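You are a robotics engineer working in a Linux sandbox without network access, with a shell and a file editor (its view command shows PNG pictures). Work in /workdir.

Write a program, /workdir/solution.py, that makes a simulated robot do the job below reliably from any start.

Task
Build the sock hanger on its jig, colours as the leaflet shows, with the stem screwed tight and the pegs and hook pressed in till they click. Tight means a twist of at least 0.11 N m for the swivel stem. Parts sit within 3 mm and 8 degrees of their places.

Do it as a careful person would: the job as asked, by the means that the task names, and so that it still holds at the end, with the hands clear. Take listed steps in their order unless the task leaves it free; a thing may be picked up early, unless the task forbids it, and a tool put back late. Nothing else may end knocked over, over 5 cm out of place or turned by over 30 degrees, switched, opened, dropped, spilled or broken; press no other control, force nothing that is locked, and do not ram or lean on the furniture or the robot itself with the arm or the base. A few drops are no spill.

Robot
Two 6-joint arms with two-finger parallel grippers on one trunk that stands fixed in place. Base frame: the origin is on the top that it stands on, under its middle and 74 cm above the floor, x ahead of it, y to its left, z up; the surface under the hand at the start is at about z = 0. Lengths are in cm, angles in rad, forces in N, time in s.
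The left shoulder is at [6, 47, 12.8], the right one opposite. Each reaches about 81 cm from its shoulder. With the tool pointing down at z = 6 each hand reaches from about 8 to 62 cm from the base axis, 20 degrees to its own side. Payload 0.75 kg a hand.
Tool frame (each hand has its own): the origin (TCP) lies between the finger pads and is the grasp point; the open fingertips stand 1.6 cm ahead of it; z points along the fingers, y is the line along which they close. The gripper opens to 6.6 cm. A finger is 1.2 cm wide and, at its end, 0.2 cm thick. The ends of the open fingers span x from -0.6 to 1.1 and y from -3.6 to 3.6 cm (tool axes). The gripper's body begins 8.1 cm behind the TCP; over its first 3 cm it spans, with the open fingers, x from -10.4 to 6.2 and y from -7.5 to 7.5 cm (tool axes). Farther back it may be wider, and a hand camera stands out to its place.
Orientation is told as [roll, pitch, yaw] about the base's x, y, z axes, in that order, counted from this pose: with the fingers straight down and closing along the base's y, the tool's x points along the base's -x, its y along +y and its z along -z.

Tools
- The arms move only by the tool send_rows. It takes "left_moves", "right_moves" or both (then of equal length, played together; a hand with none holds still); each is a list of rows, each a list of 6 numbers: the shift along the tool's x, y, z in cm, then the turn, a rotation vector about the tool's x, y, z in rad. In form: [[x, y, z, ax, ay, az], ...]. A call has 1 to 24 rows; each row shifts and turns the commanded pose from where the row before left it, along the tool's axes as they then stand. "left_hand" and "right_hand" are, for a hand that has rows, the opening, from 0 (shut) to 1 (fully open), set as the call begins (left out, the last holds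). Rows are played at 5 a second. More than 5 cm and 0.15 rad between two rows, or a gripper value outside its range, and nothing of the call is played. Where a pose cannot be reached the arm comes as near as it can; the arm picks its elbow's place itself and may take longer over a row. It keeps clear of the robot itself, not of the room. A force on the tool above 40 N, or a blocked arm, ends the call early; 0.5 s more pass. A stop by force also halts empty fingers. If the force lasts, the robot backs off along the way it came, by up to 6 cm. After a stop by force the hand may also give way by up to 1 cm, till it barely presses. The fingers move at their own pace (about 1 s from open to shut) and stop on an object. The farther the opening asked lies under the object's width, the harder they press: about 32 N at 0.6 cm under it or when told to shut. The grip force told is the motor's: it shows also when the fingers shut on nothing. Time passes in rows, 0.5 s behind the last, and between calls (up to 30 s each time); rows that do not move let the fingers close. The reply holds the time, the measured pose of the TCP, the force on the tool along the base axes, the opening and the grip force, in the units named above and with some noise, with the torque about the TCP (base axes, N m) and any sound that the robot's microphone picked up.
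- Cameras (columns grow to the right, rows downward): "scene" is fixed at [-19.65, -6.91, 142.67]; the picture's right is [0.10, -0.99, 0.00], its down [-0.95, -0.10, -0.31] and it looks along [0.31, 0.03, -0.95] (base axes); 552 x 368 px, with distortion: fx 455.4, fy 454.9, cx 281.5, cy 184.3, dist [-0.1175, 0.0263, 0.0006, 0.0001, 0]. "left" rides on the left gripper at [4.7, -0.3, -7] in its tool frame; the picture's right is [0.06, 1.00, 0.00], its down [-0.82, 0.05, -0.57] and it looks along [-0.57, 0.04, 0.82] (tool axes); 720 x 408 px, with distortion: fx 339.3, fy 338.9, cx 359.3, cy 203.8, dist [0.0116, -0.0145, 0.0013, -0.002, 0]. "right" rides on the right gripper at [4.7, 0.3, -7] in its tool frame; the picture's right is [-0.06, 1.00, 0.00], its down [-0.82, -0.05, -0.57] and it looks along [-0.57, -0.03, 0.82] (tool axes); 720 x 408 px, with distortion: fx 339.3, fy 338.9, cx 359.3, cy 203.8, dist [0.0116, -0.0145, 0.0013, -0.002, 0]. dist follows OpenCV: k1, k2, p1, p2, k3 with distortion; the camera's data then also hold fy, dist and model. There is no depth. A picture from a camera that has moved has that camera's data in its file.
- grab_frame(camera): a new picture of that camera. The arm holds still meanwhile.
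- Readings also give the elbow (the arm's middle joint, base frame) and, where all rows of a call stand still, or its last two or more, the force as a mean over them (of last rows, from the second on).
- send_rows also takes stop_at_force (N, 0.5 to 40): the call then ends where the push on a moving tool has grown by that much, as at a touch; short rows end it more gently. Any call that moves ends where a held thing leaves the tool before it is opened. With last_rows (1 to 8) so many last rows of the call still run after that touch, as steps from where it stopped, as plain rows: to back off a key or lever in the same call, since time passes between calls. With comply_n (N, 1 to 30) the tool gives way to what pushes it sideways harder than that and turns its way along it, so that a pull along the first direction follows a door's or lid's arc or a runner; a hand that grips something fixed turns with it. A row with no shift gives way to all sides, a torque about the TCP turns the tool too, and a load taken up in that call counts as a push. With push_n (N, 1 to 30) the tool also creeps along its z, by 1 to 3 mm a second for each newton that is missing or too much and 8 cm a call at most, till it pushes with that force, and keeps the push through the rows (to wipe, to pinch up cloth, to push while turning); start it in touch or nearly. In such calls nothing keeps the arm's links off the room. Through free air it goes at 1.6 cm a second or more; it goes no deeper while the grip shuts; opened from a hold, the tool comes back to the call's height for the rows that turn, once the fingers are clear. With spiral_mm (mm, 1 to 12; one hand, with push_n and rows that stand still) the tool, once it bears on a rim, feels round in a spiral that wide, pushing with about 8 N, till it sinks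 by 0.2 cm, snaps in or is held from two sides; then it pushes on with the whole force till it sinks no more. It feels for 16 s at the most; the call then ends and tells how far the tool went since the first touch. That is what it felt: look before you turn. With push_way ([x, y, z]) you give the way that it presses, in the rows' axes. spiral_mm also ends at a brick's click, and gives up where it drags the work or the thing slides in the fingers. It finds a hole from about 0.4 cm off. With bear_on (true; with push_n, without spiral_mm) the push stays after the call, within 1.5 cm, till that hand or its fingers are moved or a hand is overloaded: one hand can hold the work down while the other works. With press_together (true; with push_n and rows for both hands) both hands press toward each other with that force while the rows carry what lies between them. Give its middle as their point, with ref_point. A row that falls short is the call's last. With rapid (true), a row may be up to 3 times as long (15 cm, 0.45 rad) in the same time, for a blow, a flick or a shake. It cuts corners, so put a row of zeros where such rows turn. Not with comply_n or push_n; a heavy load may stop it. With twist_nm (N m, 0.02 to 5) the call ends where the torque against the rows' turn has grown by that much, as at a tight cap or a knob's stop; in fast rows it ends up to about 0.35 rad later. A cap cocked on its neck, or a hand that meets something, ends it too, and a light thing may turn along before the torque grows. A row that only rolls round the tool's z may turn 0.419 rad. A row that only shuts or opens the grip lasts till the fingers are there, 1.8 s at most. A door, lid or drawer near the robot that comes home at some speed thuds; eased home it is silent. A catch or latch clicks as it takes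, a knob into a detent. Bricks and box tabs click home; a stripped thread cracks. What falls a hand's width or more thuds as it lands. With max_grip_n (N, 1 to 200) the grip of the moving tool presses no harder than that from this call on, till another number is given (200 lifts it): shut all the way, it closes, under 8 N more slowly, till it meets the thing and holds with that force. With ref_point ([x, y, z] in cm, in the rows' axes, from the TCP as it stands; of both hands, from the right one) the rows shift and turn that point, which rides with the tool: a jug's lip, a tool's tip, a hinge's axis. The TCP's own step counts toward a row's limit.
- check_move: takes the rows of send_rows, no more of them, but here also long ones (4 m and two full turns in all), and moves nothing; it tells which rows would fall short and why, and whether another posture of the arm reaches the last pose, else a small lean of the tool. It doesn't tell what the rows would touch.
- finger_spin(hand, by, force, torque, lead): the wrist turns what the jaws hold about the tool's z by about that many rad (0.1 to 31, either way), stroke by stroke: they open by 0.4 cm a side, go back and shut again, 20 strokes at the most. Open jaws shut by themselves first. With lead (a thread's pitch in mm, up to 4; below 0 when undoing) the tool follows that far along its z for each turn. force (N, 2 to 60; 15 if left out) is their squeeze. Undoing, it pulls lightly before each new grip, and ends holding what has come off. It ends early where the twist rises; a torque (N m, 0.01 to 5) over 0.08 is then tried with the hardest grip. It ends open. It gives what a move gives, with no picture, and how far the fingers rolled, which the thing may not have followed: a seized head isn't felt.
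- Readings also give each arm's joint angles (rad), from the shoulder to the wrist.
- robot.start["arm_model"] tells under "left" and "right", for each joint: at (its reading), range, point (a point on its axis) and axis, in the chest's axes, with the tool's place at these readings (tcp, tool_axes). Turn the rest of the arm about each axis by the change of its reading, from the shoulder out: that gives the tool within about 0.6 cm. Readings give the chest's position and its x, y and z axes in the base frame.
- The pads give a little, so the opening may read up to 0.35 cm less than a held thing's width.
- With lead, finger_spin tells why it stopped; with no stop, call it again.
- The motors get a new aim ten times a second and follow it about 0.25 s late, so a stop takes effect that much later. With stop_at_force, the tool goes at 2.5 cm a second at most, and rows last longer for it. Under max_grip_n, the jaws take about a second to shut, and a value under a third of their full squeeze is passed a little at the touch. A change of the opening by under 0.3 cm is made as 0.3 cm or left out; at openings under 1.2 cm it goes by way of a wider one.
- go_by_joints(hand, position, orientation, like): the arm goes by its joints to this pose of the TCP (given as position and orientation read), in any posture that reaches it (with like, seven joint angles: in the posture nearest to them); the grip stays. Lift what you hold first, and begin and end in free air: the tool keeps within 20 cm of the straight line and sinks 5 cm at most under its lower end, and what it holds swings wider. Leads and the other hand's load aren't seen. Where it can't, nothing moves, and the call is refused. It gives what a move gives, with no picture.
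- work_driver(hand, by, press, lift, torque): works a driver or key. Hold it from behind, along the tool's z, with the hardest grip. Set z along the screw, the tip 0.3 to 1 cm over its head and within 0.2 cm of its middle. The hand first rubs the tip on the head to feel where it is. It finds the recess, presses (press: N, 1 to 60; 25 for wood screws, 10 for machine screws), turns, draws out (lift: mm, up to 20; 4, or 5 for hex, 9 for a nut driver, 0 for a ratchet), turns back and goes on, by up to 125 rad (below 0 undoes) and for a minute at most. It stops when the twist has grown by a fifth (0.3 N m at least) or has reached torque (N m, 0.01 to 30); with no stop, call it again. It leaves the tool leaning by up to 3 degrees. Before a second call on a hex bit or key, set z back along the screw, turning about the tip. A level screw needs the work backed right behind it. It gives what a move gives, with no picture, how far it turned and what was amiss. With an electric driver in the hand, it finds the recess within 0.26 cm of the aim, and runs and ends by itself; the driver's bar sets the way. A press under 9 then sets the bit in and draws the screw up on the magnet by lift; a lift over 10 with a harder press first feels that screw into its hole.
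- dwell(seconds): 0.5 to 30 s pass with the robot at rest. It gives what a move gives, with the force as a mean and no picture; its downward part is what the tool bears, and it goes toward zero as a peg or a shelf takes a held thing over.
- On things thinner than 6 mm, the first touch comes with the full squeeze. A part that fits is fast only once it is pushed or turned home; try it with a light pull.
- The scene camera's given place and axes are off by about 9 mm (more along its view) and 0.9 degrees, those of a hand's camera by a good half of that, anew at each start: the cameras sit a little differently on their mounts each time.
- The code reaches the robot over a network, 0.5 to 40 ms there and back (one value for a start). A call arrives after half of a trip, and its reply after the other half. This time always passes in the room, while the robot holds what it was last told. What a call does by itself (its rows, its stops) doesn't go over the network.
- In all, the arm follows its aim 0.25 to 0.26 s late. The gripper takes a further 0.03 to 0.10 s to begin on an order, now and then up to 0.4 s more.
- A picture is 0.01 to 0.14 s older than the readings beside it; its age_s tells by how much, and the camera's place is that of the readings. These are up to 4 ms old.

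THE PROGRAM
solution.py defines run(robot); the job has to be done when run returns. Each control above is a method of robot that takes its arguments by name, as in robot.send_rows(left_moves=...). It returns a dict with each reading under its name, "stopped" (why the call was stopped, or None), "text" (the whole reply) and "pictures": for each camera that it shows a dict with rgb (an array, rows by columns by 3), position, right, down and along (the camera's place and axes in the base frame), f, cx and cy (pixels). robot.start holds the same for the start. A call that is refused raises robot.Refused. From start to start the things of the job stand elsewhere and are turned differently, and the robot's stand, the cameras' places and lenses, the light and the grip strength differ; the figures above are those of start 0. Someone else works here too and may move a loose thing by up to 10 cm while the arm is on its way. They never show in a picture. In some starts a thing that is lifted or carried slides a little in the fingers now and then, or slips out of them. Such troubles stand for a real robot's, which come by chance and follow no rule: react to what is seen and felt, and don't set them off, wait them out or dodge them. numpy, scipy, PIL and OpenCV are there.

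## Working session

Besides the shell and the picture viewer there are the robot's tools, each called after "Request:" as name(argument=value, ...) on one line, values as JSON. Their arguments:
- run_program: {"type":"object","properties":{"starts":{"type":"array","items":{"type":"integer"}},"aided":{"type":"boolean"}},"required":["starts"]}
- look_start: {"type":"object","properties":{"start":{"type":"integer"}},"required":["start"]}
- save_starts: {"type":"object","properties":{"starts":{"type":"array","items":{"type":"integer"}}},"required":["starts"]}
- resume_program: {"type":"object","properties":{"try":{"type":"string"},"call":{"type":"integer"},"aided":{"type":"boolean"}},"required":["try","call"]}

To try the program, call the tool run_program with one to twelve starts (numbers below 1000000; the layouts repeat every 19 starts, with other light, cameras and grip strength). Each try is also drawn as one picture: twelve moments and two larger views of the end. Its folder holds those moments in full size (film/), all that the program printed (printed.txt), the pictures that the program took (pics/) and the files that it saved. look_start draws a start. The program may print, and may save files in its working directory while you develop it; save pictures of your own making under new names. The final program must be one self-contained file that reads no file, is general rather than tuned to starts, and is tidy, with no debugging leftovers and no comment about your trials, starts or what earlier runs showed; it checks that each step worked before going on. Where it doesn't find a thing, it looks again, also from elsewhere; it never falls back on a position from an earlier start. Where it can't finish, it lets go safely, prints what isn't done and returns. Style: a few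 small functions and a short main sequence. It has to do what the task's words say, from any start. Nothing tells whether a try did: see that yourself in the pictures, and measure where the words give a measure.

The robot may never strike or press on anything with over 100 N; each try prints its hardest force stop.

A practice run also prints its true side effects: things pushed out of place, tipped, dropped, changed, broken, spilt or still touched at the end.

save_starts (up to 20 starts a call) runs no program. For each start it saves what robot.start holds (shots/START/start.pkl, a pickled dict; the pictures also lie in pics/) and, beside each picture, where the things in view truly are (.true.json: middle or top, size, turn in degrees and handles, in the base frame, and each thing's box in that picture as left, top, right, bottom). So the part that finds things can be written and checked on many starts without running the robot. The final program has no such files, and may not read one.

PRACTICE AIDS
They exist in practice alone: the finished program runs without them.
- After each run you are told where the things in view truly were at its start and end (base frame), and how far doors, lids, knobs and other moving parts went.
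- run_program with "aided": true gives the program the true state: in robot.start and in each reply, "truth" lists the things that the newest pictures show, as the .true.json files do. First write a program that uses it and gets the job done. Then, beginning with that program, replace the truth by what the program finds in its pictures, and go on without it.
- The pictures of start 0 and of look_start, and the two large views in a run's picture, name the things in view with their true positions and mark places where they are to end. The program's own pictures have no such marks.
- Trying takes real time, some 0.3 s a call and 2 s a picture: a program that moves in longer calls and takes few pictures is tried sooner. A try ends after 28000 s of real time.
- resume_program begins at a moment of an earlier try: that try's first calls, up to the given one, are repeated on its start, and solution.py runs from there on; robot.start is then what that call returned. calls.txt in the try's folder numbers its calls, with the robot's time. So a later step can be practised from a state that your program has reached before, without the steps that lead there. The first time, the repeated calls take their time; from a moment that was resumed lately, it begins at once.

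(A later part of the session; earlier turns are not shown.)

```bash
cd /workdir; cat src/d_bench.py src/e_handling.py
```

```text
# ---------------------------------------------------------------- the bench

WALLS = [box(82, 0, 50, 10, 90, 50), box(30, 67, 50, 90, 10, 50), box(30, -67, 50, 90, 10, 50),
         Solid(shift(-2, 0, 50), (0, 0, 50), 6, 0)]
TABLE = box(30, 0, -5, 90, 90, 5)
UNSEEN = [box(45, 0, 8, 37, 50, 9), box(70, 0, 14, 15, 40, 14)]  # kept clear of till the things are found
PARK = np.array([.15, -.35, 1.55, 0, 1.7, 0])
WANTED = [(STEM, "black", 1), (HOOK, "blue", 1), (STAND, "wood", 2), (LEAFLET, "white", 1),
          (PEG, "red", 4), (PEG, "yellow", 4), (PEG, "white", 4)]
AROUND = np.arange(0, 6.2, np.pi / 4)


def cameras(target, azimuths, tilts, distances, rolls=np.arange(-3, 3.2, .4)):
    """Poses of a camera that looks at a point."""
    azimuth, tilt, distance, roll = grid(azimuths, tilts, distances, rolls)
    return shift(target) @ turn(Z, azimuth) @ turn(Y, tilt) @ shift(0, 0, distance) @ turn(X, np.pi) @ turn(Z, roll)


class Bench:
    """The two arms, and what is known of the things between them."""

    def __init__(self, robot):
        self.robot, self.arms = robot, [Arm(robot, "left"), Arm(robot, "right")]
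        self.fixed = [Thing(FOOT, None, shift(6, 47, 0)), Thing(FOOT, None, shift(6, -47, 0)),
                      Thing(MAST, None, shift(-2, 0, 0))]
        self.ring, self.loose, self.unseen = None, [], UNSEEN
        self.placed, self.begun = {}, None  # the parts on the ring, by their seats; and the seat last worked on
        self.move, self.failed = None, []  # the move last begun, and those that led to trouble
        for arm in self.arms:
            view = View(robot.start["pictures"][arm.side], arm)
            arm.mount, arm.table_tone = view.mount, view.table_tone()

    def other(self, arm):
        return self.arms[arm is self.arms[0]]

    def things(self):
        return self.fixed + list(self.placed.values()) + self.loose

    def all(self, kind, colour):
        return [thing for thing in self.loose if (thing.kind, thing.colour) == (kind, colour)]

    def solids(self, but=()):
        return WALLS + self.unseen + [solid for thing in self.things() if thing not in but for solid in thing.solids()]

    def go(self, arm, q, width=None):
        arm.travel(q, [TABLE, *self.solids(), *self.other(arm).solids()], width)

    def park(self, *arms):
        for arm in arms:
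            if np.abs(arm.q - PARK).max() > .15:
                self.go(arm, PARK)

    def picture(self, arm):
        return View(self.robot.grab_frame(camera=arm.side)["pictures"][arm.side], arm)

    def postures(self, arm, poses, also=()):
        """The postures that put the arm's camera at the poses; NaN unless they are well clear of everything."""
        q, solids = arm.joints(poses @ inv(arm.mount)), [TABLE, *self.solids(), *self.other(arm).solids(), *also]
        able = np.flatnonzero(np.isfinite(q[:, 0]))
        q[able[clearance(arm.balls(q[able], OPEN), solids) < 2.5]] = np.nan
        return q

    def look(self, arm, poses, costs=0, also=()):
        """A view from the best of some camera poses, in a list that is empty if none can be reached."""
        q = self.postures(arm, poses, also)
        costs = costs + .1 * norm(q - arm.q, axis=1)
        for k in np.argsort(costs)[:np.isfinite(costs).sum()][:12:4]:
            with suppress(NoWay):
                self.go(arm, q[k], OPEN)
                return [self.picture(arm)]
        return []

    def look_across(self, arm, part, sides, holder=(), costs=0):
        """A view from one of some sides on a part above the ring, with nothing before it nor the leaflet behind."""
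        points = carry(part.pose, part.kind.balls[[0, len(part.kind.balls) // 2, -1], :3])
        points[:, Z] = np.maximum(points[:, Z], RING_TOP + 1)
        poses = cameras(points.mean(0), sides, (.85, 1, 1.15), (18, 22, 27))

        def blocked(solids, shares):
            spots = np.linspace(*shares, 12)[:, None] * (at(poses)[:, None, None] - points[:, None]) + points[:, None]
            return np.mean(clearance(np.insert(spots, 3, 0, -1), solids) < 0, 1)
        costs = np.repeat(costs + 0 * sides, len(poses) // len(sides))
        costs += 3 * blocked([*self.solids([part]), *(solid._replace(pad=.3) for solid in holder[3:6])], (.1, .9))
        costs += blocked(self.all(LEAFLET, "white")[0].solids(2.5), (0, -1.8))
        return self.look(arm, poses, costs + .03 * norm(at(poses) - points[0], axis=1) + .5 * poses[:, Z, Z] ** 2, holder)

    def look_down(self, spots):
        views = []
        for arm in self.arms:
            self.park(self.other(arm))
            mine = [spot for spot in spots if (spot[Y] > 0) == (arm.sign > 0)]
            while mine:
                mine.sort(key=lambda spot: -norm(spot - at(arm.tool())[:2]))
                views += self.look(arm, cameras([*mine.pop(), 0], AROUND[::2], (0, .15, .3), (33, 37)))
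        return views

    def find_things(self, views):
        """Finds everything anew. Returns how many things are missing."""
        self.loose = []
        for view in views:
            view.uncover()
        for thing in self.things():
            thing.hide_in(views)
        for kind, colour, count in WANTED:
            count -= sum((part.kind, part.colour) == (kind, colour) for part in self.placed.values())
            self.loose += find(views, kind, colour, count)
        self.loose = [thing for thing in self.loose if self.possible(thing)]
        return sum(count for _, _, count in WANTED) - len(self.loose) - len(self.placed)

    def possible(self, thing):
        """Whether a part that seems to be seen could be there, and not within a stand or the like."""
        bulky = [solid for other in self.fixed + self.all(STAND, "wood") for solid in other.solids()]
        least = -1.4 if thing.kind is PEG else -.8
        return not len(thing.kind.balls) or clearance(carry_balls(thing.pose, thing.kind.balls), bulky) > least

    def survey(self):
        """Looks the bench over; where things are missing, also along the stands and the jig, and farther out."""
        self.loose, self.unseen = [], UNSEEN
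        views = self.look_down(grid((16, 31, 46), (-40, -27, -14, 14, 27, 40)).T)
        for arm in self.arms:
            views += self.look(arm, cameras([55, 8 * arm.sign, 8], (2.8, 3.1, 3.4), (.5, .7, .9), (26, 31)))
            self.park(arm)
        if self.find_things(views):
            edges = np.vstack([grid((-7, 7), (-9, 9), [0]).T, grid((-14, 14), [0], [0]).T])
            spots = [carry(stand.pose, edges) for stand in self.all(STAND, "wood")]
            spots.append(at(self.ring @ turn(Z, AROUND) @ shift(16, 0, 0)))
            views += self.look_down(np.vstack(spots)[:, :2])
            if self.find_things(views):
                views += self.look_down(np.vstack([grid((24, 40, 56), (-50, 50)).T, grid([57], (-33, -17, 17, 33)).T]))
                self.find_things(views)
        if len(self.all(STAND, "wood")) < 2 or not self.all(LEAFLET, "white"):
            raise Trouble("the stands and the leaflet were not all found")
        self.unseen = []

    def check(self, view):
        """Brings what is known into line with a new view."""
        for thing in self.things():
            if thing in self.loose:
                if thing.kind is not PEG and thing.lacks(view) > (.5 if len(thing.kind.balls) else .15):
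                    raise Trouble("the %s is not where it was" % thing)
                match, seen = thing.match([view])
                near = norm(at(view.pose - thing.pose)) < 2 * view.pose[Z, 3]
                if near and seen > .55 and match > .4 * seen:
                    if thing.kind is PEG and thing.colour == "white" and at(inv(thing.pose) @ view.pose)[Z] > 2:
                        view.hide(carry(thing.pose, PEG.pieces[0][1::2]))  # its shaded end looks like the table
                    thing.refine_at_rest([view])
                if near and thing.kind is PEG and thing.lacks(view) > .25:
                    self.loose.remove(thing)
                    continue
            thing.hide_in([view])
        for kind, colour, _ in WANTED[-3:]:
            self.loose += find([view], kind, colour, 2, .65)


def varied(postures, count):
    """So many of the postures, as unlike each other as can be."""
    postures = postures[np.isfinite(postures[:, 0])]
    chosen = [postures[0]]
    for _ in range(count):
        apart = norm((postures[:, None] - chosen) * [2, 2, 2, 1, 1, .4], axis=-1).min(1)
        chosen.append(postures[apart.argmax()])
    return sorted(chosen[1:], key=lambda q: q[5])


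def locate_ring(bench):
    """The ring's rough pose."""
    for arm in bench.arms:
        arm.settle()
        bench.go(arm, PARK, OPEN)
        arm.table_tone = bench.picture(arm).table_tone()
    for x, y in ((35, 0), (27, 8), (27, -8), (43, 8), (43, -8)):
        arm = bench.arms[y < 0]
        bench.park(bench.other(arm))
        for view in bench.look(arm, cameras([x, y, 8], AROUND, (.1, .3, .5), [35])):
            ring = find_ring(view, shift(x, y, 0), 20, np.arange(-.75, .8, .15))
            if ring is not None:
                return shift(0, 0, -ring[Z, 3]) @ ring
    raise Trouble("the ring was not found")


def calibrate(bench):
    """Looks at the ring from many postures, to learn its pose and the errors of the arms' readings."""
    ring, sightings, misses = locate_ring(bench), [], []
    for arm in bench.arms:
        bench.park(bench.other(arm))
        poses = cameras(at(ring) + 8 * UP, AROUND, (.1, .4, .7), (22, 27, 33), np.arange(-3, 3.2, .7))
        for q in varied(bench.postures(arm, poses), 10):
            bench.go(arm, q, OPEN)
            view = bench.picture(arm)
            rough = find_ring(view, ring, 7, (-.08, 0, .08))
            camera = None if rough is None else camera_by_ring(view, rough)
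            if camera is not None:
                sightings.append((view, camera))
                ring, misses = solve_errors(bench.arms, ring, sightings)
    if np.sum(np.less(misses, 8)) < 16:
        raise Trouble("the views of the ring do not agree")
    bench.ring = ring
    bench.fixed.append(Thing(JIG, None, ring))


# ---------------------------------------------------------------- taking parts up and laying them down

Move = namedtuple("Move", "score room arm q poses width part hold")
Grip = namedtuple("Grip", "along opening tilts skews")  # along: how far below the part's origin; angles in degrees
APPROACH = shift(0, 0, -np.array([10, 6.5, 4, 2, 0]))
AMPLE, ENOUGH = .8, .3  # room round the hand
BENT = 1.05  # an arm whose elbow is straighter than this is hard to steer
MOUNTING_GRIPS = {PEG: Grip(0, 3.3, (50, 57, 64, 70), [0]), STEM: Grip(0, 4.4, (26, 36, 50, 65), [0]),
                  HOOK: Grip(0, 4.2, (26, 36, 50, 65), [0])}
ANY_TILT = (-112, -97, -82, -67, -52, 52, 67, 82, 97, 112)
FREEING_GRIPS = [Grip(0, 3.2, ANY_TILT, [0]),
                 *(Grip(along, 2.2, ANY_TILT, (-30, -15, 0, 15, 30)) for along in (2.4, 3.6, 4.8))]


def best(moves):
    return max(filter(None, moves), key=lambda move: move.score, default=None)


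def choose(bench, arms, paths, width, solids, costs=0, part=None, holds=None, loaded=False):
    """Of some paths for a hand, the one with the most room less its cost; None if no arm can follow any."""
    shape, moves, steps = hand(width), [], paths.shape[1] - loaded
    lowest = (paths[:, -1, Z, :3] @ shape[:, :3].T - shape[:, 3]).min(1) + paths[:, -1, Z, 3]
    for arm in arms:
        q, around = arm.joints(paths), [*solids, *bench.other(arm).solids(PARK)]
        able = np.flatnonzero((np.abs(np.diff(q, axis=1)) < .5).all((1, 2)) & (lowest > .13))
        price = costs + .04 * norm(q[:, 0] - arm.q, axis=1) + 1.2 * np.maximum(BENT - q[..., 2].min(1), 0)
        price += .4 * sum(norm(q[:, 0] - move.q, axis=1) < .4 for move in bench.failed if move.arm is arm)
        rooms, checked = np.full(len(q), AMPLE), np.zeros(len(q), int)
        while len(able):  # only the paths that may still win are checked further, from their ends back
            top = able[np.argsort((price - rooms)[able])[:60]]
            if checked[top[0]] == steps:
                k = top[0]
                hold = None if holds is None else holds[k]
                moves.append(Move(rooms[k] - price[k], rooms[k], arm, q[k, 0], paths[k], width, part, hold))
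                break
            top = top[checked[top] < steps]
            checked[top] += 1
            balls = arm.balls(q[top, -checked[top]], width, loaded)
            rooms[top] = np.minimum(rooms[top], clearance(balls, around, AMPLE))
    return best(moves)


def plan_grasp(bench, part, grip):
    spins = np.arange(0, 6.2, np.pi / (2 if part.kind is HOOK else 18))
    spin, tilt, skew, depth = grid(spins, np.radians(grip.tilts), np.radians(grip.skews), (.9, 1.2))
    holds = shift(.2, 0, depth) @ turn(Y, np.pi + tilt) @ turn(Z, spin) @ shift(0, 0, grip.along)
    spot = shift(at(part.pose @ shift(0, 0, -grip.along)))
    tools = spot @ turn(Z, skew) @ inv(spot) @ part.pose @ inv(holds)
    good = tools[:, Z, Z] < -.7 + .3 * (part.pose[Z, Z] > .9)
    costs = .5 * (depth - .9) + .3 * np.abs(skew) + .8 * np.abs(tools[:, Z, Y]) + .3 * tools[:, Z, Z] + .1 * np.abs(tilt)
    solids = bench.solids([part]) + part.solids(-.8)
    return choose(bench, bench.arms, tools[good, None] @ APPROACH, grip.opening, solids, costs[good], part, holds[good])


def plan_push(bench, peg):
    """A stroke of the shut fingertips that slides a peg along what hems it in, out into the open."""
    pegs = [thing for thing in bench.loose if thing.kind is PEG]
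    walls = bench.solids(pegs)
    heading, stroke = grid(np.r_[-1.6:-.3:.3, -.2:.25:.1, .4:1.7:.3], (4, 7, 10, 13))
    ways = shift(at(peg.pose)) @ turn(Z, heading + np.arctan2(-peg.pose[Y, Z], -peg.pose[X, Z]))
    steps = np.linspace(0, 1, 8)[:, None, None] * stroke[:, None] * ways[:, :3, X]
    rooms = clearance(carry_balls(shift(steps + .3 * UP) @ peg.pose, peg.kind.balls), walls)
    gain = clearance(np.c_[at(peg.pose) + steps[-1], 0 * stroke][:, None], walls, 4) + 2 * rooms[-1]
    free = np.flatnonzero(rooms.min(0) > min(rooms[0, 0], 0) - .25)
    k, facing, lean, rake = grid(free, AROUND[::2], np.arange(-.6, .7, .15), (-.3, 0, .3))
    k = k.astype(int)
    starts = ways[k] @ shift(-1.6 - .8 * np.abs(np.sin(heading[k])) - .5 * np.abs(np.cos(facing)), 0, -.55)
    tools = starts @ turn(X, lean) @ turn(Y, np.pi + rake) @ turn(Z, facing) @ shift(-.2, 0, -TIP)
    strokes = shift(np.array([.4, .75, 1.1])[:, None] * steps[-1][k, None]) @ tools[:, None]
    good = clearance(carry_balls(tools, hand(0)[:2 * len(FINGER)]), [s for other in pegs for s in other.solids()]) > .15
    paths = np.concatenate([tools[:, None] @ APPROACH, strokes], 1)
    costs = (.01 * stroke - .08 * gain)[k] + .1 * np.hypot(lean, rake)
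    return choose(bench, bench.arms, paths[good], 0, walls, costs[good], peg)


def plan_pick(bench, parts):
    """What to do first to get one of the parts, and with which move: take it, or free a peg, or push one out."""
    pegs = [part for part in parts if part.kind is PEG]
    beside = [thing for thing in bench.loose if thing.kind is PEG and thing not in parts and
              any(clearance(carry_balls(thing.pose, PEG.balls), part.solids()) < 2.5 for part in parts)]
    options = []
    for action, moves in (("take", (plan_grasp(bench, part, MOUNTING_GRIPS[part.kind]) for part in parts)),
                          ("free", (plan_grasp(bench, peg, grip) for peg in pegs for grip in FREEING_GRIPS)),
                          ("push", (plan_push(bench, peg) for peg in pegs)),
                          ("free", (plan_grasp(bench, peg, grip) for peg in beside for grip in FREEING_GRIPS))):
        move = best(moves)
        if move and move.room > ENOUGH:
            return action, move
        options += [(action, move)] if move and move.room > -ENOUGH else []
    if not options:
        raise Trouble("the part cannot be reached" if parts else "the part was not found")
    return max(options, key=lambda option: option[1].room)


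def begin(bench, move):
    bench.move = move
    bench.park(bench.other(move.arm))
    bench.go(move.arm, move.q, move.width)


def aim(bench, kind, colour):
    """Brings a hand to the start of the best move, looks from there and plans anew, till the plan stands."""
    for looks in range(7):
        action, move = plan_pick(bench, bench.all(kind, colour))
        stands = looks and norm((move.q - move.arm.q)[:5]) < .25
        begin(bench, move if stands else move._replace(width=max(move.width, 3.3)))
        if stands:
            return action, move
        bench.check(bench.picture(move.arm))
    raise Trouble("the looks at the %s %s do not agree" % (colour, kind.name))


def close_on(move):
    """Goes in from the start of a move and grips its part."""
    arm = move.arm
    try:
        arm.trace(move.poses[1:3], .3)
        arm.trace(move.poses[3:], .15)
        arm.grip(0)
        if arm.width < .3:
            raise Trouble("the fingers missed the %s" % move.part)
    except Trouble:
        back_out(move)
        raise
    arm.load, arm.hold = move.part, move.hold


def back_out(move):
    move.arm.load = None
    move.arm.grip(move.width)
    move.arm.slide(move.poses[0])


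def take(bench, move):
    """Grips the part and draws it clear."""
    close_on(move)
    bench.loose.remove(move.part)
    way_out = plan_lift(bench, move.arm)
    if way_out is None or way_out.room < -.5:
        back_out(move)
        raise Trouble("the %s cannot be lifted" % move.part)
    move.arm.trace(way_out.poses[[2, 4]], .45)
    move.arm.slide(way_out.poses[-1])


def plan_lift(bench, arm):
    """A move that raises what has been gripped, first drawing it sideways if something overhangs it."""
    tool = arm.tool()
    heading, pull, back, twist = grid(np.arange(0, 6.2, np.pi / 8), (0, 1, 2.5, 4, 6), (0, .5, 1), (-.6, -.3, 0, .3, .6))
    aside = pull[:, None] * np.c_[np.cos(heading), np.sin(heading), 0 * pull]
    rise = UP - back[:, None] * (UP + tool[:3, Z])
    steps = [shift(at(tool) + up * rise + share * aside) @ turn(Z, share * twist) @ shift(-at(tool))
             for up, share in ((0, 0), (1, .3), (2, .7), (3, 1), (4.5, 1), (6, 1), (7.5, 1), (10, 1))]
    costs = .03 * pull + .1 * back + .2 * np.abs(twist)
    paths = np.stack(steps, 1) @ tool
    return choose(bench, [arm], paths, arm.width, bench.solids(), costs, loaded=True)


def lay_down(bench, arm):
    """Lays the held part on a free spot of the table, where it is easy to take again."""
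    part, grip = arm.load, MOUNTING_GRIPS[arm.load.kind]
    x, y, yaw = grid(np.arange(12, 56, 3), np.arange(-45, 46, 3), AROUND)
    rests = shift(x, y, .1) @ turn(Z, yaw) @ part.kind.rests[0]
    again = rests @ turn(Z, np.pi) @ inv(shift(.2, 0, .9) @ turn(Y, np.pi + np.radians(grip.tilts[1])))
    good = clearance(carry_balls(rests, part.kind.balls), bench.solids()) > 2.9
    good &= np.isfinite(arm.joints(again[:, None] @ APPROACH)).all((1, 2))
    rests, again = rests[good], again[good]
    costs = .015 * norm(at(rests) - at(arm.tool()), axis=1) - .3 * clearance(carry_balls(again, hand(4)), bench.solids())
    k, spin, pitch = grid(np.argsort(costs)[:40], np.arange(0, 6.2, np.pi / 12), (0, .15, .4, .8))
    foot = shift(part.kind.balls[part.kind.balls[:, Z].argmin(), :3])
    tools = rests[k.astype(int)] @ foot @ turn(Y, pitch) @ inv(foot) @ turn(Z, spin) @ inv(arm.hold)
    costs = costs[k.astype(int)] + 2 * np.abs(tools[:, Z, Y]) + 4 * pitch + .3 * tools[:, Z, Z]
    paths = shift(0, 0, np.array([10, 5, 1.5, 0])) @ tools[:, None]
    move = choose(bench, [arm], paths, grip.opening, bench.solids(), costs)
    if move is None:
        raise Trouble("no place was found to lay the %s down" % part)
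    begin(bench, move._replace(width=None))
    with suppress(Trouble):
        arm.trace(move.poses[2:], .25)
    bench.loose.append(let_go(arm))
    arm.slide(move.poses[0])


def let_go(arm):
    """Opens the fingers. Returns the part, with the pose that it was left in."""
    part, part.pose = arm.load, arm.tool() @ arm.hold
    arm.grip(MOUNTING_GRIPS[part.kind].opening)
    arm.load = None
    return part


def push(move):
    arm = move.arm
    try:
        arm.trace(move.poses[1:5], .15)
        arm.trace(move.poses[5:], .3)
    finally:
        arm.slide(arm.tool() @ APPROACH[0])
    move.part.pose = shift(.85 * (at(move.poses[-1]) - at(move.poses[4]))) @ move.part.pose


def fetch(bench, kind, colour):
    """Takes up a part with a grip that it can be mounted with. Returns the arm that holds it."""
    for _ in range(8):
        action, move = aim(bench, kind, colour)
        if action == "push":
            push(move)
            for view in bench.look_down([at(move.part.pose)[:2]]):
                bench.check(view)
            continue
        take(bench, move)
        if action == "take":
            return move.arm
        lay_down(bench, move.arm)
    raise Trouble("no %s %s could be got free" % (colour, kind.name))
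```

```bash
cd /workdir; cat src/f_job.py; cat dev/shim.py dev/ed.py dev/build.sh
```

```text
# ---------------------------------------------------------------- building the hanger

Seat = namedtuple("Seat", "kind colour x y")
HOME = {PEG: 9.1, STEM: 12.5, HOOK: 15.3}  # heights of the parts' origins: when home,
ENTERED = {PEG: 12.7, STEM: 13.1, HOOK: 15.8}  # when set in far enough to be let go,
DIPPED = {PEG: 14.2, STEM: 13.3, HOOK: 16.0}  # when in but not yet caught,
HOVER = {PEG: 16.7, STEM: 15.3, HOOK: 17.9}  # and when clear above their seats
TIGHT = .2  # N m as read: the twist asked for, and the wrist's own friction


def seat_pose(bench, seat, height):
    return bench.ring @ shift(seat.x, seat.y, height)


def read_leaflet(bench):
    """The parts' seats in the leaflet's order, with the colours that its view from above gives the eyes."""
    sheet = bench.all(LEAFLET, "white")[0].pose @ shift(0, -15.1, -6.05) @ turn(Y, -np.pi / 2)
    x, y, scale = grid(*[np.arange(-3, 3, .15)] * 2, (.34, .354, .37))
    places = sheet @ shift(x, y, 0) @ (np.eye(4) * np.c_[scale, scale, 0 * scale, 1 + 0 * scale][:, None])
    for arm in sorted(bench.arms, key=lambda arm: norm(arm.shoulder - at(sheet))):
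        bench.park(bench.other(arm))
        facing = np.arctan2(sheet[Y, Z], sheet[X, Z])
        for view in bench.look(arm, cameras(at(sheet), facing + np.array([-.3, 0, .3]), (.6, .8, 1), (17, 20, 24))):
            match = ring_match(view, places, 1.5)
            eyes = carry(places[match.argmax()], EYES)
            red, yellow = (evidence([view], colour, eyes, 1.5)[0].reshape(3, 4).mean(1) for colour in ("red", "yellow"))
            colours = np.where(red > .3, "red", np.where(yellow > .3, "yellow", "white")).tolist()
            if match.max() > .25 and len(set(colours)) == 3:
                pegs = [Seat(PEG, colours[k // 4], x, y) for k, (x, y, _) in enumerate(EYES)]
                return pegs + [Seat(STEM, "black", 0, 0), Seat(HOOK, "blue", 0, 0)]
    raise Trouble("the leaflet could not be read")


def watch(bench, arm, backdrop, covers=()):
    """Measures with the other hand's camera how the part lies in the fingers, where it can only slide and swing."""
    part, tool, view = arm.load, arm.tool(), bench.picture(backdrop.arm)
    view.keep_new(part.colour, backdrop)
    view.fill_gaps(part.colour)
    near, far = sorted(arm.fingers(), key=lambda points: norm(points.mean(0) - at(view.pose)))
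    for points in (near, *covers, *[far] * (part.colour in ("white", "black"))):
        view.hide(points)
    x, z, swing = grid(*[np.arange(-1.2, 1.3, .15)] * 2, np.arange(-1.2, 1.25, .05))
    poses = tool @ shift(at(arm.hold)) @ shift(x, 0, z) @ turn(Y, swing) @ shift(-at(arm.hold)) @ arm.hold
    shade, seen = evidence([view], part.colour, carry(poses, part.kind.body))
    part.pose = poses[np.argmax((shade - .5 * seen).mean(1) - .04 * np.hypot(x, z) - .08 * np.abs(swing))]
    part.refine([view], (.3, 0, .3, 0, .1, 0), tool, (2.5, 1.3))
    shade, seen = evidence([view], part.colour, carry(part.pose, part.kind.body))
    if shade.sum() < .55 * seen.sum() or seen.mean() < .1:
        raise Trouble("the %s is not seen in the fingers" % part)
    arm.hold = inv(tool) @ part.pose


def inspect(bench, seat):
    """Looks at a seat from two sides, and notes whether its part stands in it, and how high."""
    views, part = [], Thing(seat.kind, seat.colour, seat_pose(bench, seat, ENTERED[seat.kind]))
    bench.placed[seat] = part
    for arm in bench.arms:
        bench.park(bench.other(arm))
        views += bench.look_across(arm, part, arm.sign * np.arange(.3, 2.5, .2))
    for view in views:
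        view.maps = {"white": view.colour("shaded white"), "black": view.colour("jet")}
        view.fill_gaps(part.colour)
    bench.all(LEAFLET, "white")[0].hide_in(views)
    height, spin = grid(np.arange(HOME[seat.kind] - .4, ENTERED[seat.kind] + 1.5, .1), np.arange(0, 6.2, np.pi / 12))
    poses = seat_pose(bench, seat, height) @ turn(Z, spin)
    part.pose = poses[part.match(views, poses)[0].argmax()]
    part.refine(views, (.1, .1, .3, .02, .02, .2))
    if part.match(views)[0] < .4:
        del bench.placed[seat]


def upright(bench, seat, pose, height):
    """The pose, turned as little as can be, that stands upright over the seat."""
    righted = from_row(np.r_[0, 0, 0, np.cross(pose[:3, Z], UP)]) @ pose
    return shift(at(seat_pose(bench, seat, height)) - at(righted)) @ righted


def holding(bench, arm, seat, height):
    """The tool's pose that holds its part upright over the seat."""
    return upright(bench, seat, arm.tool() @ arm.hold, height) @ inv(arm.hold)


def come_near(bench, arm, seat):
    """Brings the held part near its seat, and the other hand's camera to the side. Returns that camera's view."""
    heights = np.array([HOVER[seat.kind], ENTERED[seat.kind]])
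    paths = seat_pose(bench, seat, heights) @ turn(Z, np.arange(0, 6.2, np.pi / 18))[:, None] @ inv(arm.hold)
    paths = np.concatenate([shift(0, 0, 3) @ paths[:, :1] @ shift(0, 0, -6), paths], 1)
    move = choose(bench, [arm], paths, 4.4, bench.solids())
    if move is None or move.room < ENOUGH:
        raise Trouble("the %s cannot be brought to its seat as it is held" % arm.load)
    begin(bench, move._replace(width=None))
    tool, askew = move.poses[1], np.tile(np.arange(-1.2, 1.3, .2), 2)
    sides = np.arctan2(tool[Y, Y], tool[X, Y]) + np.repeat([0, np.pi], len(askew) // 2) + askew
    arm.load.pose = tool @ arm.hold
    for view in bench.look_across(bench.other(arm), arm.load, sides, arm.solids(arm.joints(tool)), askew ** 2):
        arm.trace([tool], .3)
        return view
    raise Trouble("the %s cannot be looked at" % arm.load)


def off_seat(bench, part, seat):
    """How far the part's axis strays from its seat's."""
    return norm(carry(inv(seat_pose(bench, seat, 0)) @ part.pose, part.kind.balls[:, :3] * UP)[:, :2], axis=1).max()


def set_in(bench, arm, seat):
    """Sets the held part into its seat. It must be seen to be in before it catches, for then it would lift the ring."""
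    part = arm.load
    eye = at(seat_pose(bench, seat, np.repeat([6.5, RING_TOP], 8)) @ turn(Z, np.tile(AROUND, 2)) @ shift(1.4, 0, 0))
    for _ in range(4):
        backdrop = come_near(bench, arm, seat)
        watch(bench, arm, backdrop)
        if part.pose[Z, Z] < .97:
            continue
        poses = [holding(bench, arm, seat, height) for height in np.linspace(HOVER[seat.kind], DIPPED[seat.kind], 3)]
        with suppress(Trouble):
            arm.trace(poses[:1], .2)
            arm.trace(poses[1:], .15)
        with suppress(Trouble):
            watch(bench, arm, backdrop, [eye] * (seat.kind is PEG))
            if off_seat(bench, part, seat) < .6 and part.pose[Z, 3] < DIPPED[seat.kind] + .6:
                break
        arm.slide(poses[0], .6)
    else:
        raise Trouble("the %s does not go into its seat" % part)
    with suppress(Trouble):
        arm.trace([shift(0, 0, ENTERED[seat.kind] - DIPPED[seat.kind]) @ poses[-1]], .25)
    leave(bench, arm, seat)


def leave(bench, arm, seat):
    """Lets go of the part in its seat, and takes the hand away."""
    bench.placed[seat] = let_go(arm)
    heading, rise, back = grid(AROUND, (1, 3), (2.5, 4))
    away = shift(np.cos(heading) * .3, np.sin(heading) * .3, rise) @ arm.tool() @ shift(0, 0, -back)
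    steps = np.linspace(0, 1, 4)[:, None, None] * to_row(inv(arm.tool()) @ away)
    paths = arm.tool() @ np.stack([from_row(step) for step in steps], 1)
    move = choose(bench, [arm], paths, arm.width, bench.solids(), -.02 * (rise + back))
    if move:
        arm.slide(move.poses[-1])


def press_peg(bench, seat):
    """Presses a peg home with the shut fingertips."""
    peg = bench.placed[seat]
    facing, lean, roll = grid(AROUND, (0, .15, .3, .45), AROUND)
    tools = turn(Z, facing) @ turn(Y, np.pi - lean) @ turn(Z, roll) @ shift(-.2, 0, -TIP)
    corners = carry(tools, grid((-.42, .82), (-.6, .6), [TIP]).T)
    weights = np.exp(-corners[..., 2:] / .05)
    tools = shift(-(weights * corners).sum(1) / weights.sum(1)) @ tools  # with the place that touches at the origin
    heights = np.array([peg.pose[Z, 3] + 3, peg.pose[Z, 3] + .8, HOME[PEG]]) + .7
    move = choose(bench, bench.arms, seat_pose(bench, seat, heights) @ tools[:, None], .8, bench.solids([peg]), 2 * lean)
    if move is None or move.room < ENOUGH:
        raise Trouble("the %s cannot be reached from above" % peg)
    begin(bench, move)
    move.arm.trace(move.poses[1:2], .15)
    try:
        move.arm.press(move.poses[2])
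    finally:
        move.arm.slide(move.poses[0])


def press_hook(bench, seat):
    """Grips the hook where it stands on the stem, and presses it home."""
    hook = bench.placed[seat]
    move = plan_grasp(bench, hook, MOUNTING_GRIPS[HOOK])
    if move is None or move.room < ENOUGH:
        raise Trouble("the hook cannot be reached on the stem")
    arm = move.arm
    begin(bench, move)
    close_on(move)
    try:
        arm.press(holding(bench, arm, seat, HOME[HOOK]))
    finally:
        leave(bench, arm, seat)


def stroke(bench, arm, seat, squeeze):
    """Winds the open hand back, grips the stem and turns it on. Returns whether it is tight."""
    roll = -arm.sign * np.eye(6)[5]
    arm.follow([arm.q - (arm.q @ roll + 2.6) * roll])
    arm.trace([upright(bench, seat, arm.tool() @ turn(Y, np.pi), HOME[STEM] + 1.1) @ turn(Y, np.pi)], .12)
    try:
        arm.grip(0, max_grip_n=squeeze)
        if abs(arm.width - 2.5) > .3:
            raise Trouble("the stem is not between the fingers")
        with suppress(Stopped):
            arm.play([arm.aim + 5 * roll], twist_nm=TIGHT - .05)
        arm.play(arm.aim + np.array([.05, .1, .15, .15])[:, None] * roll)
        return abs(arm.reply[arm.side + "_ft_torque"][Z]) > TIGHT
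    finally:
        arm.grip(4.2, max_grip_n=200)


def tighten_stem(bench, seat):
    """Screws the stem down by strokes of the wrist, with a grip that slips before the thread comes to harm."""
    paths = seat_pose(bench, seat, HOME[STEM] + np.array([5, 3, 1.1])) @ (turn(Z, AROUND) @ turn(Y, np.pi))[:, None]
    move = choose(bench, bench.arms, paths, 4.2, bench.solids([bench.placed[seat]]))
    if move is None:
        raise Trouble("the stem cannot be reached from above")
    begin(bench, move)
    move.arm.trace(move.poses[1:])
    try:
        tight = any(stroke(bench, move.arm, seat, squeeze) for squeeze in (22, 22, 22, 22, 22, 26, 30))
    finally:
        move.arm.slide(shift(0, 0, 4) @ move.arm.tool())
    if not tight:
        raise Trouble("the stem does not come tight")


def make_fast(bench, seat):
    """Screws the stem tight, or presses a peg or the hook in unless it has clicked already."""
    if seat.kind is STEM:
        tighten_stem(bench, seat)
        inspect(bench, seat)
        if seat not in bench.placed or abs(bench.placed[seat].pose[Z, 3] - HOME[STEM]) > .35:
            raise Trouble("the stem is not seen to be home")
        return
    if not any(arm.clicked for arm in bench.arms):
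        (press_peg if seat.kind is PEG else press_hook)(bench, seat)
    if not any(arm.clicked for arm in bench.arms):
        raise Trouble("the %s did not click" % bench.placed[seat])
    bench.placed[seat].pose[Z, 3] = HOME[seat.kind]


def mount(bench, seat):
    """Puts a part into its seat and makes it fast. A second try begins with a fresh look at everything."""
    if bench.begun == seat:
        inspect(bench, seat)
        bench.survey()
    bench.begun = seat
    if seat not in bench.placed:
        for arm in bench.arms:
            arm.clicked = False
        set_in(bench, fetch(bench, seat.kind, seat.colour), seat)
    make_fast(bench, seat)


def prepare(bench):
    """Finds the ring and the things round it. Returns the seats, in the leaflet's order."""
    if bench.ring is None:
        calibrate(bench)
    bench.survey()
    return read_leaflet(bench)


def clear_hands(bench):
    """Lays down what the hands still hold, and parks them."""
    for arm in bench.arms:
        if arm.load:
            arm.grip(0)
            if arm.width > .3:
                lay_down(bench, arm)
        arm.load = None
    for arm in bench.arms:
        bench.park(arm)
        arm.settle()


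def persist(bench, step, *details, tries=8):
    """Does a step; after trouble, clears the hands and tries again."""
    for attempt in range(tries):
        try:
            if attempt:
                clear_hands(bench)
            return step(bench, *details)
        except (Trouble, bench.robot.Refused) as trouble:
            print("Trouble:", trouble)
            bench.failed += [bench.move] if bench.move else []
    raise Trouble("given up after %d tries" % tries)


def run(robot):
    bench, todo = Bench(robot), None
    try:
        todo = persist(bench, prepare)
        while todo:
            persist(bench, mount, todo[0])
            todo.pop(0)
        print("The hanger is built.")
    except Trouble as trouble:
        left = ", ".join("%s %s" % (seat.colour, seat.kind.name) for seat in todo) if todo else "the whole hanger"
        print("Not done (%s): %s" % (trouble, left))
    with suppress(Trouble):
        persist(bench, clear_hands, tries=2)


# ======== dev shim
import pickle as _pk, time as _tm, traceback as _tb
np.set_printoptions(linewidth=220, suppress=True, precision=2)
_F = open('log.txt', 'w', buffering=1); _D = dict(views=[], calls=0, depth=0, bench=None, truth=[], events=[], last={})
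def _log(*a): print(' ' * _D['depth'] + ' '.join(str(x) for x in a), file=_F)
def _fmt(x):
    if isinstance(x, Move): return 'Move(%s room %.2f score %.2f w%s to %s z%s q%s %s)' % (x.arm.side, x.room, x.score, x.width, at(x.poses[-1]), x.poses[-1][:3, 2], x.q, _fmt(x.part))
    if isinstance(x, Thing): return '%s@%s%s' % (x, at(x.pose), x.pose[:3, 2])
    if isinstance(x, Arm): return x.side
    if isinstance(x, Bench): return ''
    if isinstance(x, Seat): return '%s %s(%.1f,%.1f)' % (x.colour, x.kind.name, x.x, x.y)
    if isinstance(x, Kind): return x.name
    if isinstance(x, View): return 'view%d' % x.n
    if isinstance(x, (tuple, list)): return '[' + ' '.join(_fmt(y) for y in x[:5]) + ']'
    if isinstance(x, np.ndarray) and x.size > 8: return 'arr'
    return str(x)
def _W():
    b = _D['bench']; r = [t for t in _D['ring0']]
    return b.ring @ inv(shift(r[0], r[1], 0)) if r and b.ring is not None else np.eye(4)
def _err(t):
    mid = {'peg': -3.1, 'stem': -.6, 'hook': 3.2, 'stand': -3.1}.get(t.kind.name)
    T = [x for x in _D['truth'] if x['name'].endswith(t.kind.name)]
    if mid is None or not T: return ''
    c = at(inv(_W()) @ t.pose @ shift(0, 0, mid)); x = min(T, key=lambda x: norm(x['centre'] - c))
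    return 'TRUE-EST %s tilt %s/%.0f' % (x['centre'] - c, x['tilt'], np.degrees(np.arccos(t.pose[2, 2].clip(-1, 1)))) if norm(x['centre'] - c) < 8 else 'TRUE?'
def _state():
    b = _D['bench']; f = lambda t: (t.kind.name, t.colour, t.pose)
    return dict(loose=[f(t) for t in b.loose], placed=[(k.x, k.y, *f(t)) for k, t in b.placed.items()], ring=b.ring, unseen=bool(b.unseen),
                arms={a.side: dict(q=a.q, aim=a.aim, sag=a.sag, width=a.width, errors=a.errors, table_tone=a.table_tone, mount=a.mount, hold=a.hold, load=a.load and f(a.load)) for a in b.arms})
def _wrap(owner, name, after=None):
    f = getattr(owner, name) if owner else globals()[name]
    def g(*a, **k):
        _log('>', name, *[_fmt(x) for x in a], 'call', _D['calls'], 'ev', len(_D['events'])); _D['depth'] += 1; t = _tm.process_time()
        _D['events'].append(dict(name=name, call=_D['calls'], view=len(_D['views']), state=_state(), args=[_fmt(x) for x in a]))
        try: r = f(*a, **k)
        except Exception as e:
            _D['depth'] -= 1; _log('!!', name, repr(e)[:200]); raise
        _D['depth'] -= 1; x = after(r, *a) if after else ''
        if r is not None or x: _log('<', name, '' if r is None else _fmt(r), x or '', 'cpu %.1f' % (_tm.process_time() - t))
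        return r
    setattr(owner, name, g) if owner else globals().__setitem__(name, g)
def _list(r, b, *a): return ''.join('\n' + ' ' * 12 + _fmt(t) for t in b.loose)
for _n in 'calibrate read_leaflet mount fetch take lay_down push come_near set_in leave press_peg press_hook tighten_stem stroke clear_hands'.split(): _wrap(None, _n)
_wrap(None, 'plan_pick', lambda r, *a: _err(r[1].part)); _wrap(Bench, 'survey', _list); _wrap(Bench, 'find_things'); _wrap(Bench, 'check', lambda r, b, v: str([len(b.all(PEG, c)) for c in ('red', 'white', 'yellow')]))
_wrap(None, 'watch', lambda r, b, a, *v: '%s hold %s %s %s' % (_fmt(a.load), at(a.hold), a.hold[:3, 2], _err(a.load))); _wrap(Arm, 'press')
_wrap(None, 'inspect', lambda r, b, s: _fmt(b.placed[s]) + ' ' + _err(b.placed[s]) if s in b.placed else 'EMPTY'); _wrap(None, 'plan_lift', lambda r, b, a: str(at(r.poses[-1]) - at(r.poses[0])) if r else 'NONE')
_m = Thing.match
def _match(self, views, poses=None):
    r = _m(self, views, poses)
    if poses is None and _D['events'][-1]['name'] in ('watch', 'inspect'): _log('match', self, '%.2f seen %.2f' % r)
    return r
Thing.match = _match
_pic = Bench.picture
def _picture(self, arm):
    v = _pic(self, arm); v.n = len(_D['views']); _log('pic', v.n, arm.side, 'call', _D['calls'], at(v.pose))
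    _D['views'].append(dict(v.__dict__, rgb=cv2.imencode('.jpg', v.rgb, [1, 97, cv2.IMWRITE_JPEG_SAMPLING_FACTOR, cv2.IMWRITE_JPEG_SAMPLING_FACTOR_444])[1], clear=None, maps={}, arm=arm.side, width=arm.width, truth=_D['truth'], call=_D['calls'])); return v
Bench.picture = _picture
_sl = Arm.slide
def _slide(self, goal, *a, **k):
    try: return _sl(self, goal, *a, **k)
    finally: _log('   miss', at(self.tool()) - at(goal))
Arm.slide = _slide
class _Robot:
    def __init__(s, r): s.r, s.start, s.Refused = r, r.start, r.Refused
    def seen(s, r):
        _D['calls'] += 1
        if r.get('pictures') and 'truth' in r:
            _D['truth'] = r['truth']
            for t in r['truth']:
                if t['name'] == 'hanger ring' and not _D['ring0']: _D['ring0'] = t['centre']
        return r
    def go_by_joints(s, **k):
        r = s.seen(s.r.go_by_joints(**k)); _log(' .', _D['calls'], 'go_by_joints'); return r
    def grab_frame(s, **k): return s.seen(s.r.grab_frame(**k))
    def send_rows(s, **k):
        r = s.seen(s.r.send_rows(**k)); side = 'left' if 'left_moves' in k else 'right'; a = _D['bench'].arms[side == 'right']; a.read(r)
        _log(' .', _D['calls'], r['time_s'], side[0], len(k[side + '_moves']), at(a.tool()), 'F', r[side + '_wrist_force'], 'Tz', r[side + '_ft_torque'][2], 'w', r[side + '_width'], r[side + '_grasp_force'], 'q', a.q[3:], ('HEARD %s' % r['heard']) if r.get('heard') else '', ('STOP ' + r['stopped']) if r['stopped'] else '')
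        odd = [l for l in r['text'].split('\n') if l.strip() and not l.startswith(('time_s', 'left_', 'right_', 'left joints', 'right joints', 'chest', 'heard', 'stops so', 'stopped'))]
        if odd: _log('TEXT', odd)
        return r
_init = Bench.__init__
def _binit(self, robot):
    _D['bench'] = self; _D['ring0'] = []; _init(self, robot)
    if globals().get('_SETUP'): _SETUP(self)
Bench.__init__ = _binit
_run = run
def run(robot):
    t = _tm.time()
    try: _run(_Robot(robot))
    except Exception: _log(_tb.format_exc()); print(_tb.format_exc()[-700:])
    finally:
        _pk.dump(dict(views=_D['views'], events=_D['events'], state=_state(), W=_W()), open('dump.pkl', 'wb'))
        print('calls', _D['calls'], 'pics', len(_D['views']), 'real %.0f cpu %.0f' % (_tm.time() - t, _tm.process_time()))
class Ed:
    def __init__(s,p): s.p='/workdir/'+p;s.s=open(s.p).read()
    def rep(s,a,b):
        assert s.s.count(a)>=1,a
        s.s=s.s.replace(a,b);s.w()
    def cut(s,a,b,new):
        i=s.s.index(a);j=s.s.index(b,i) if b else len(s.s);s.s=s.s[:i]+new+s.s[j:];s.w()
    def w(s): open(s.p,'w').write(s.s)
A,B,C,D,E,F=[Ed('src/'+n+'.py') for n in 'a_base b_vision c_things d_bench e_handling f_job'.split()];S=Ed('dev/shim.py')
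#!/bin/sh
# dev build: sh dev/build.sh [extra files]; final build: sh dev/build.sh final
cd /workdir
if [ "$1" = final ]; then cat src/[a-y]_*.py > solution.py; else cat src/[a-y]_*.py dev/shim.py "$@" > solution.py; fi
python -m py_compile solution.py && wc -l solution.py
```

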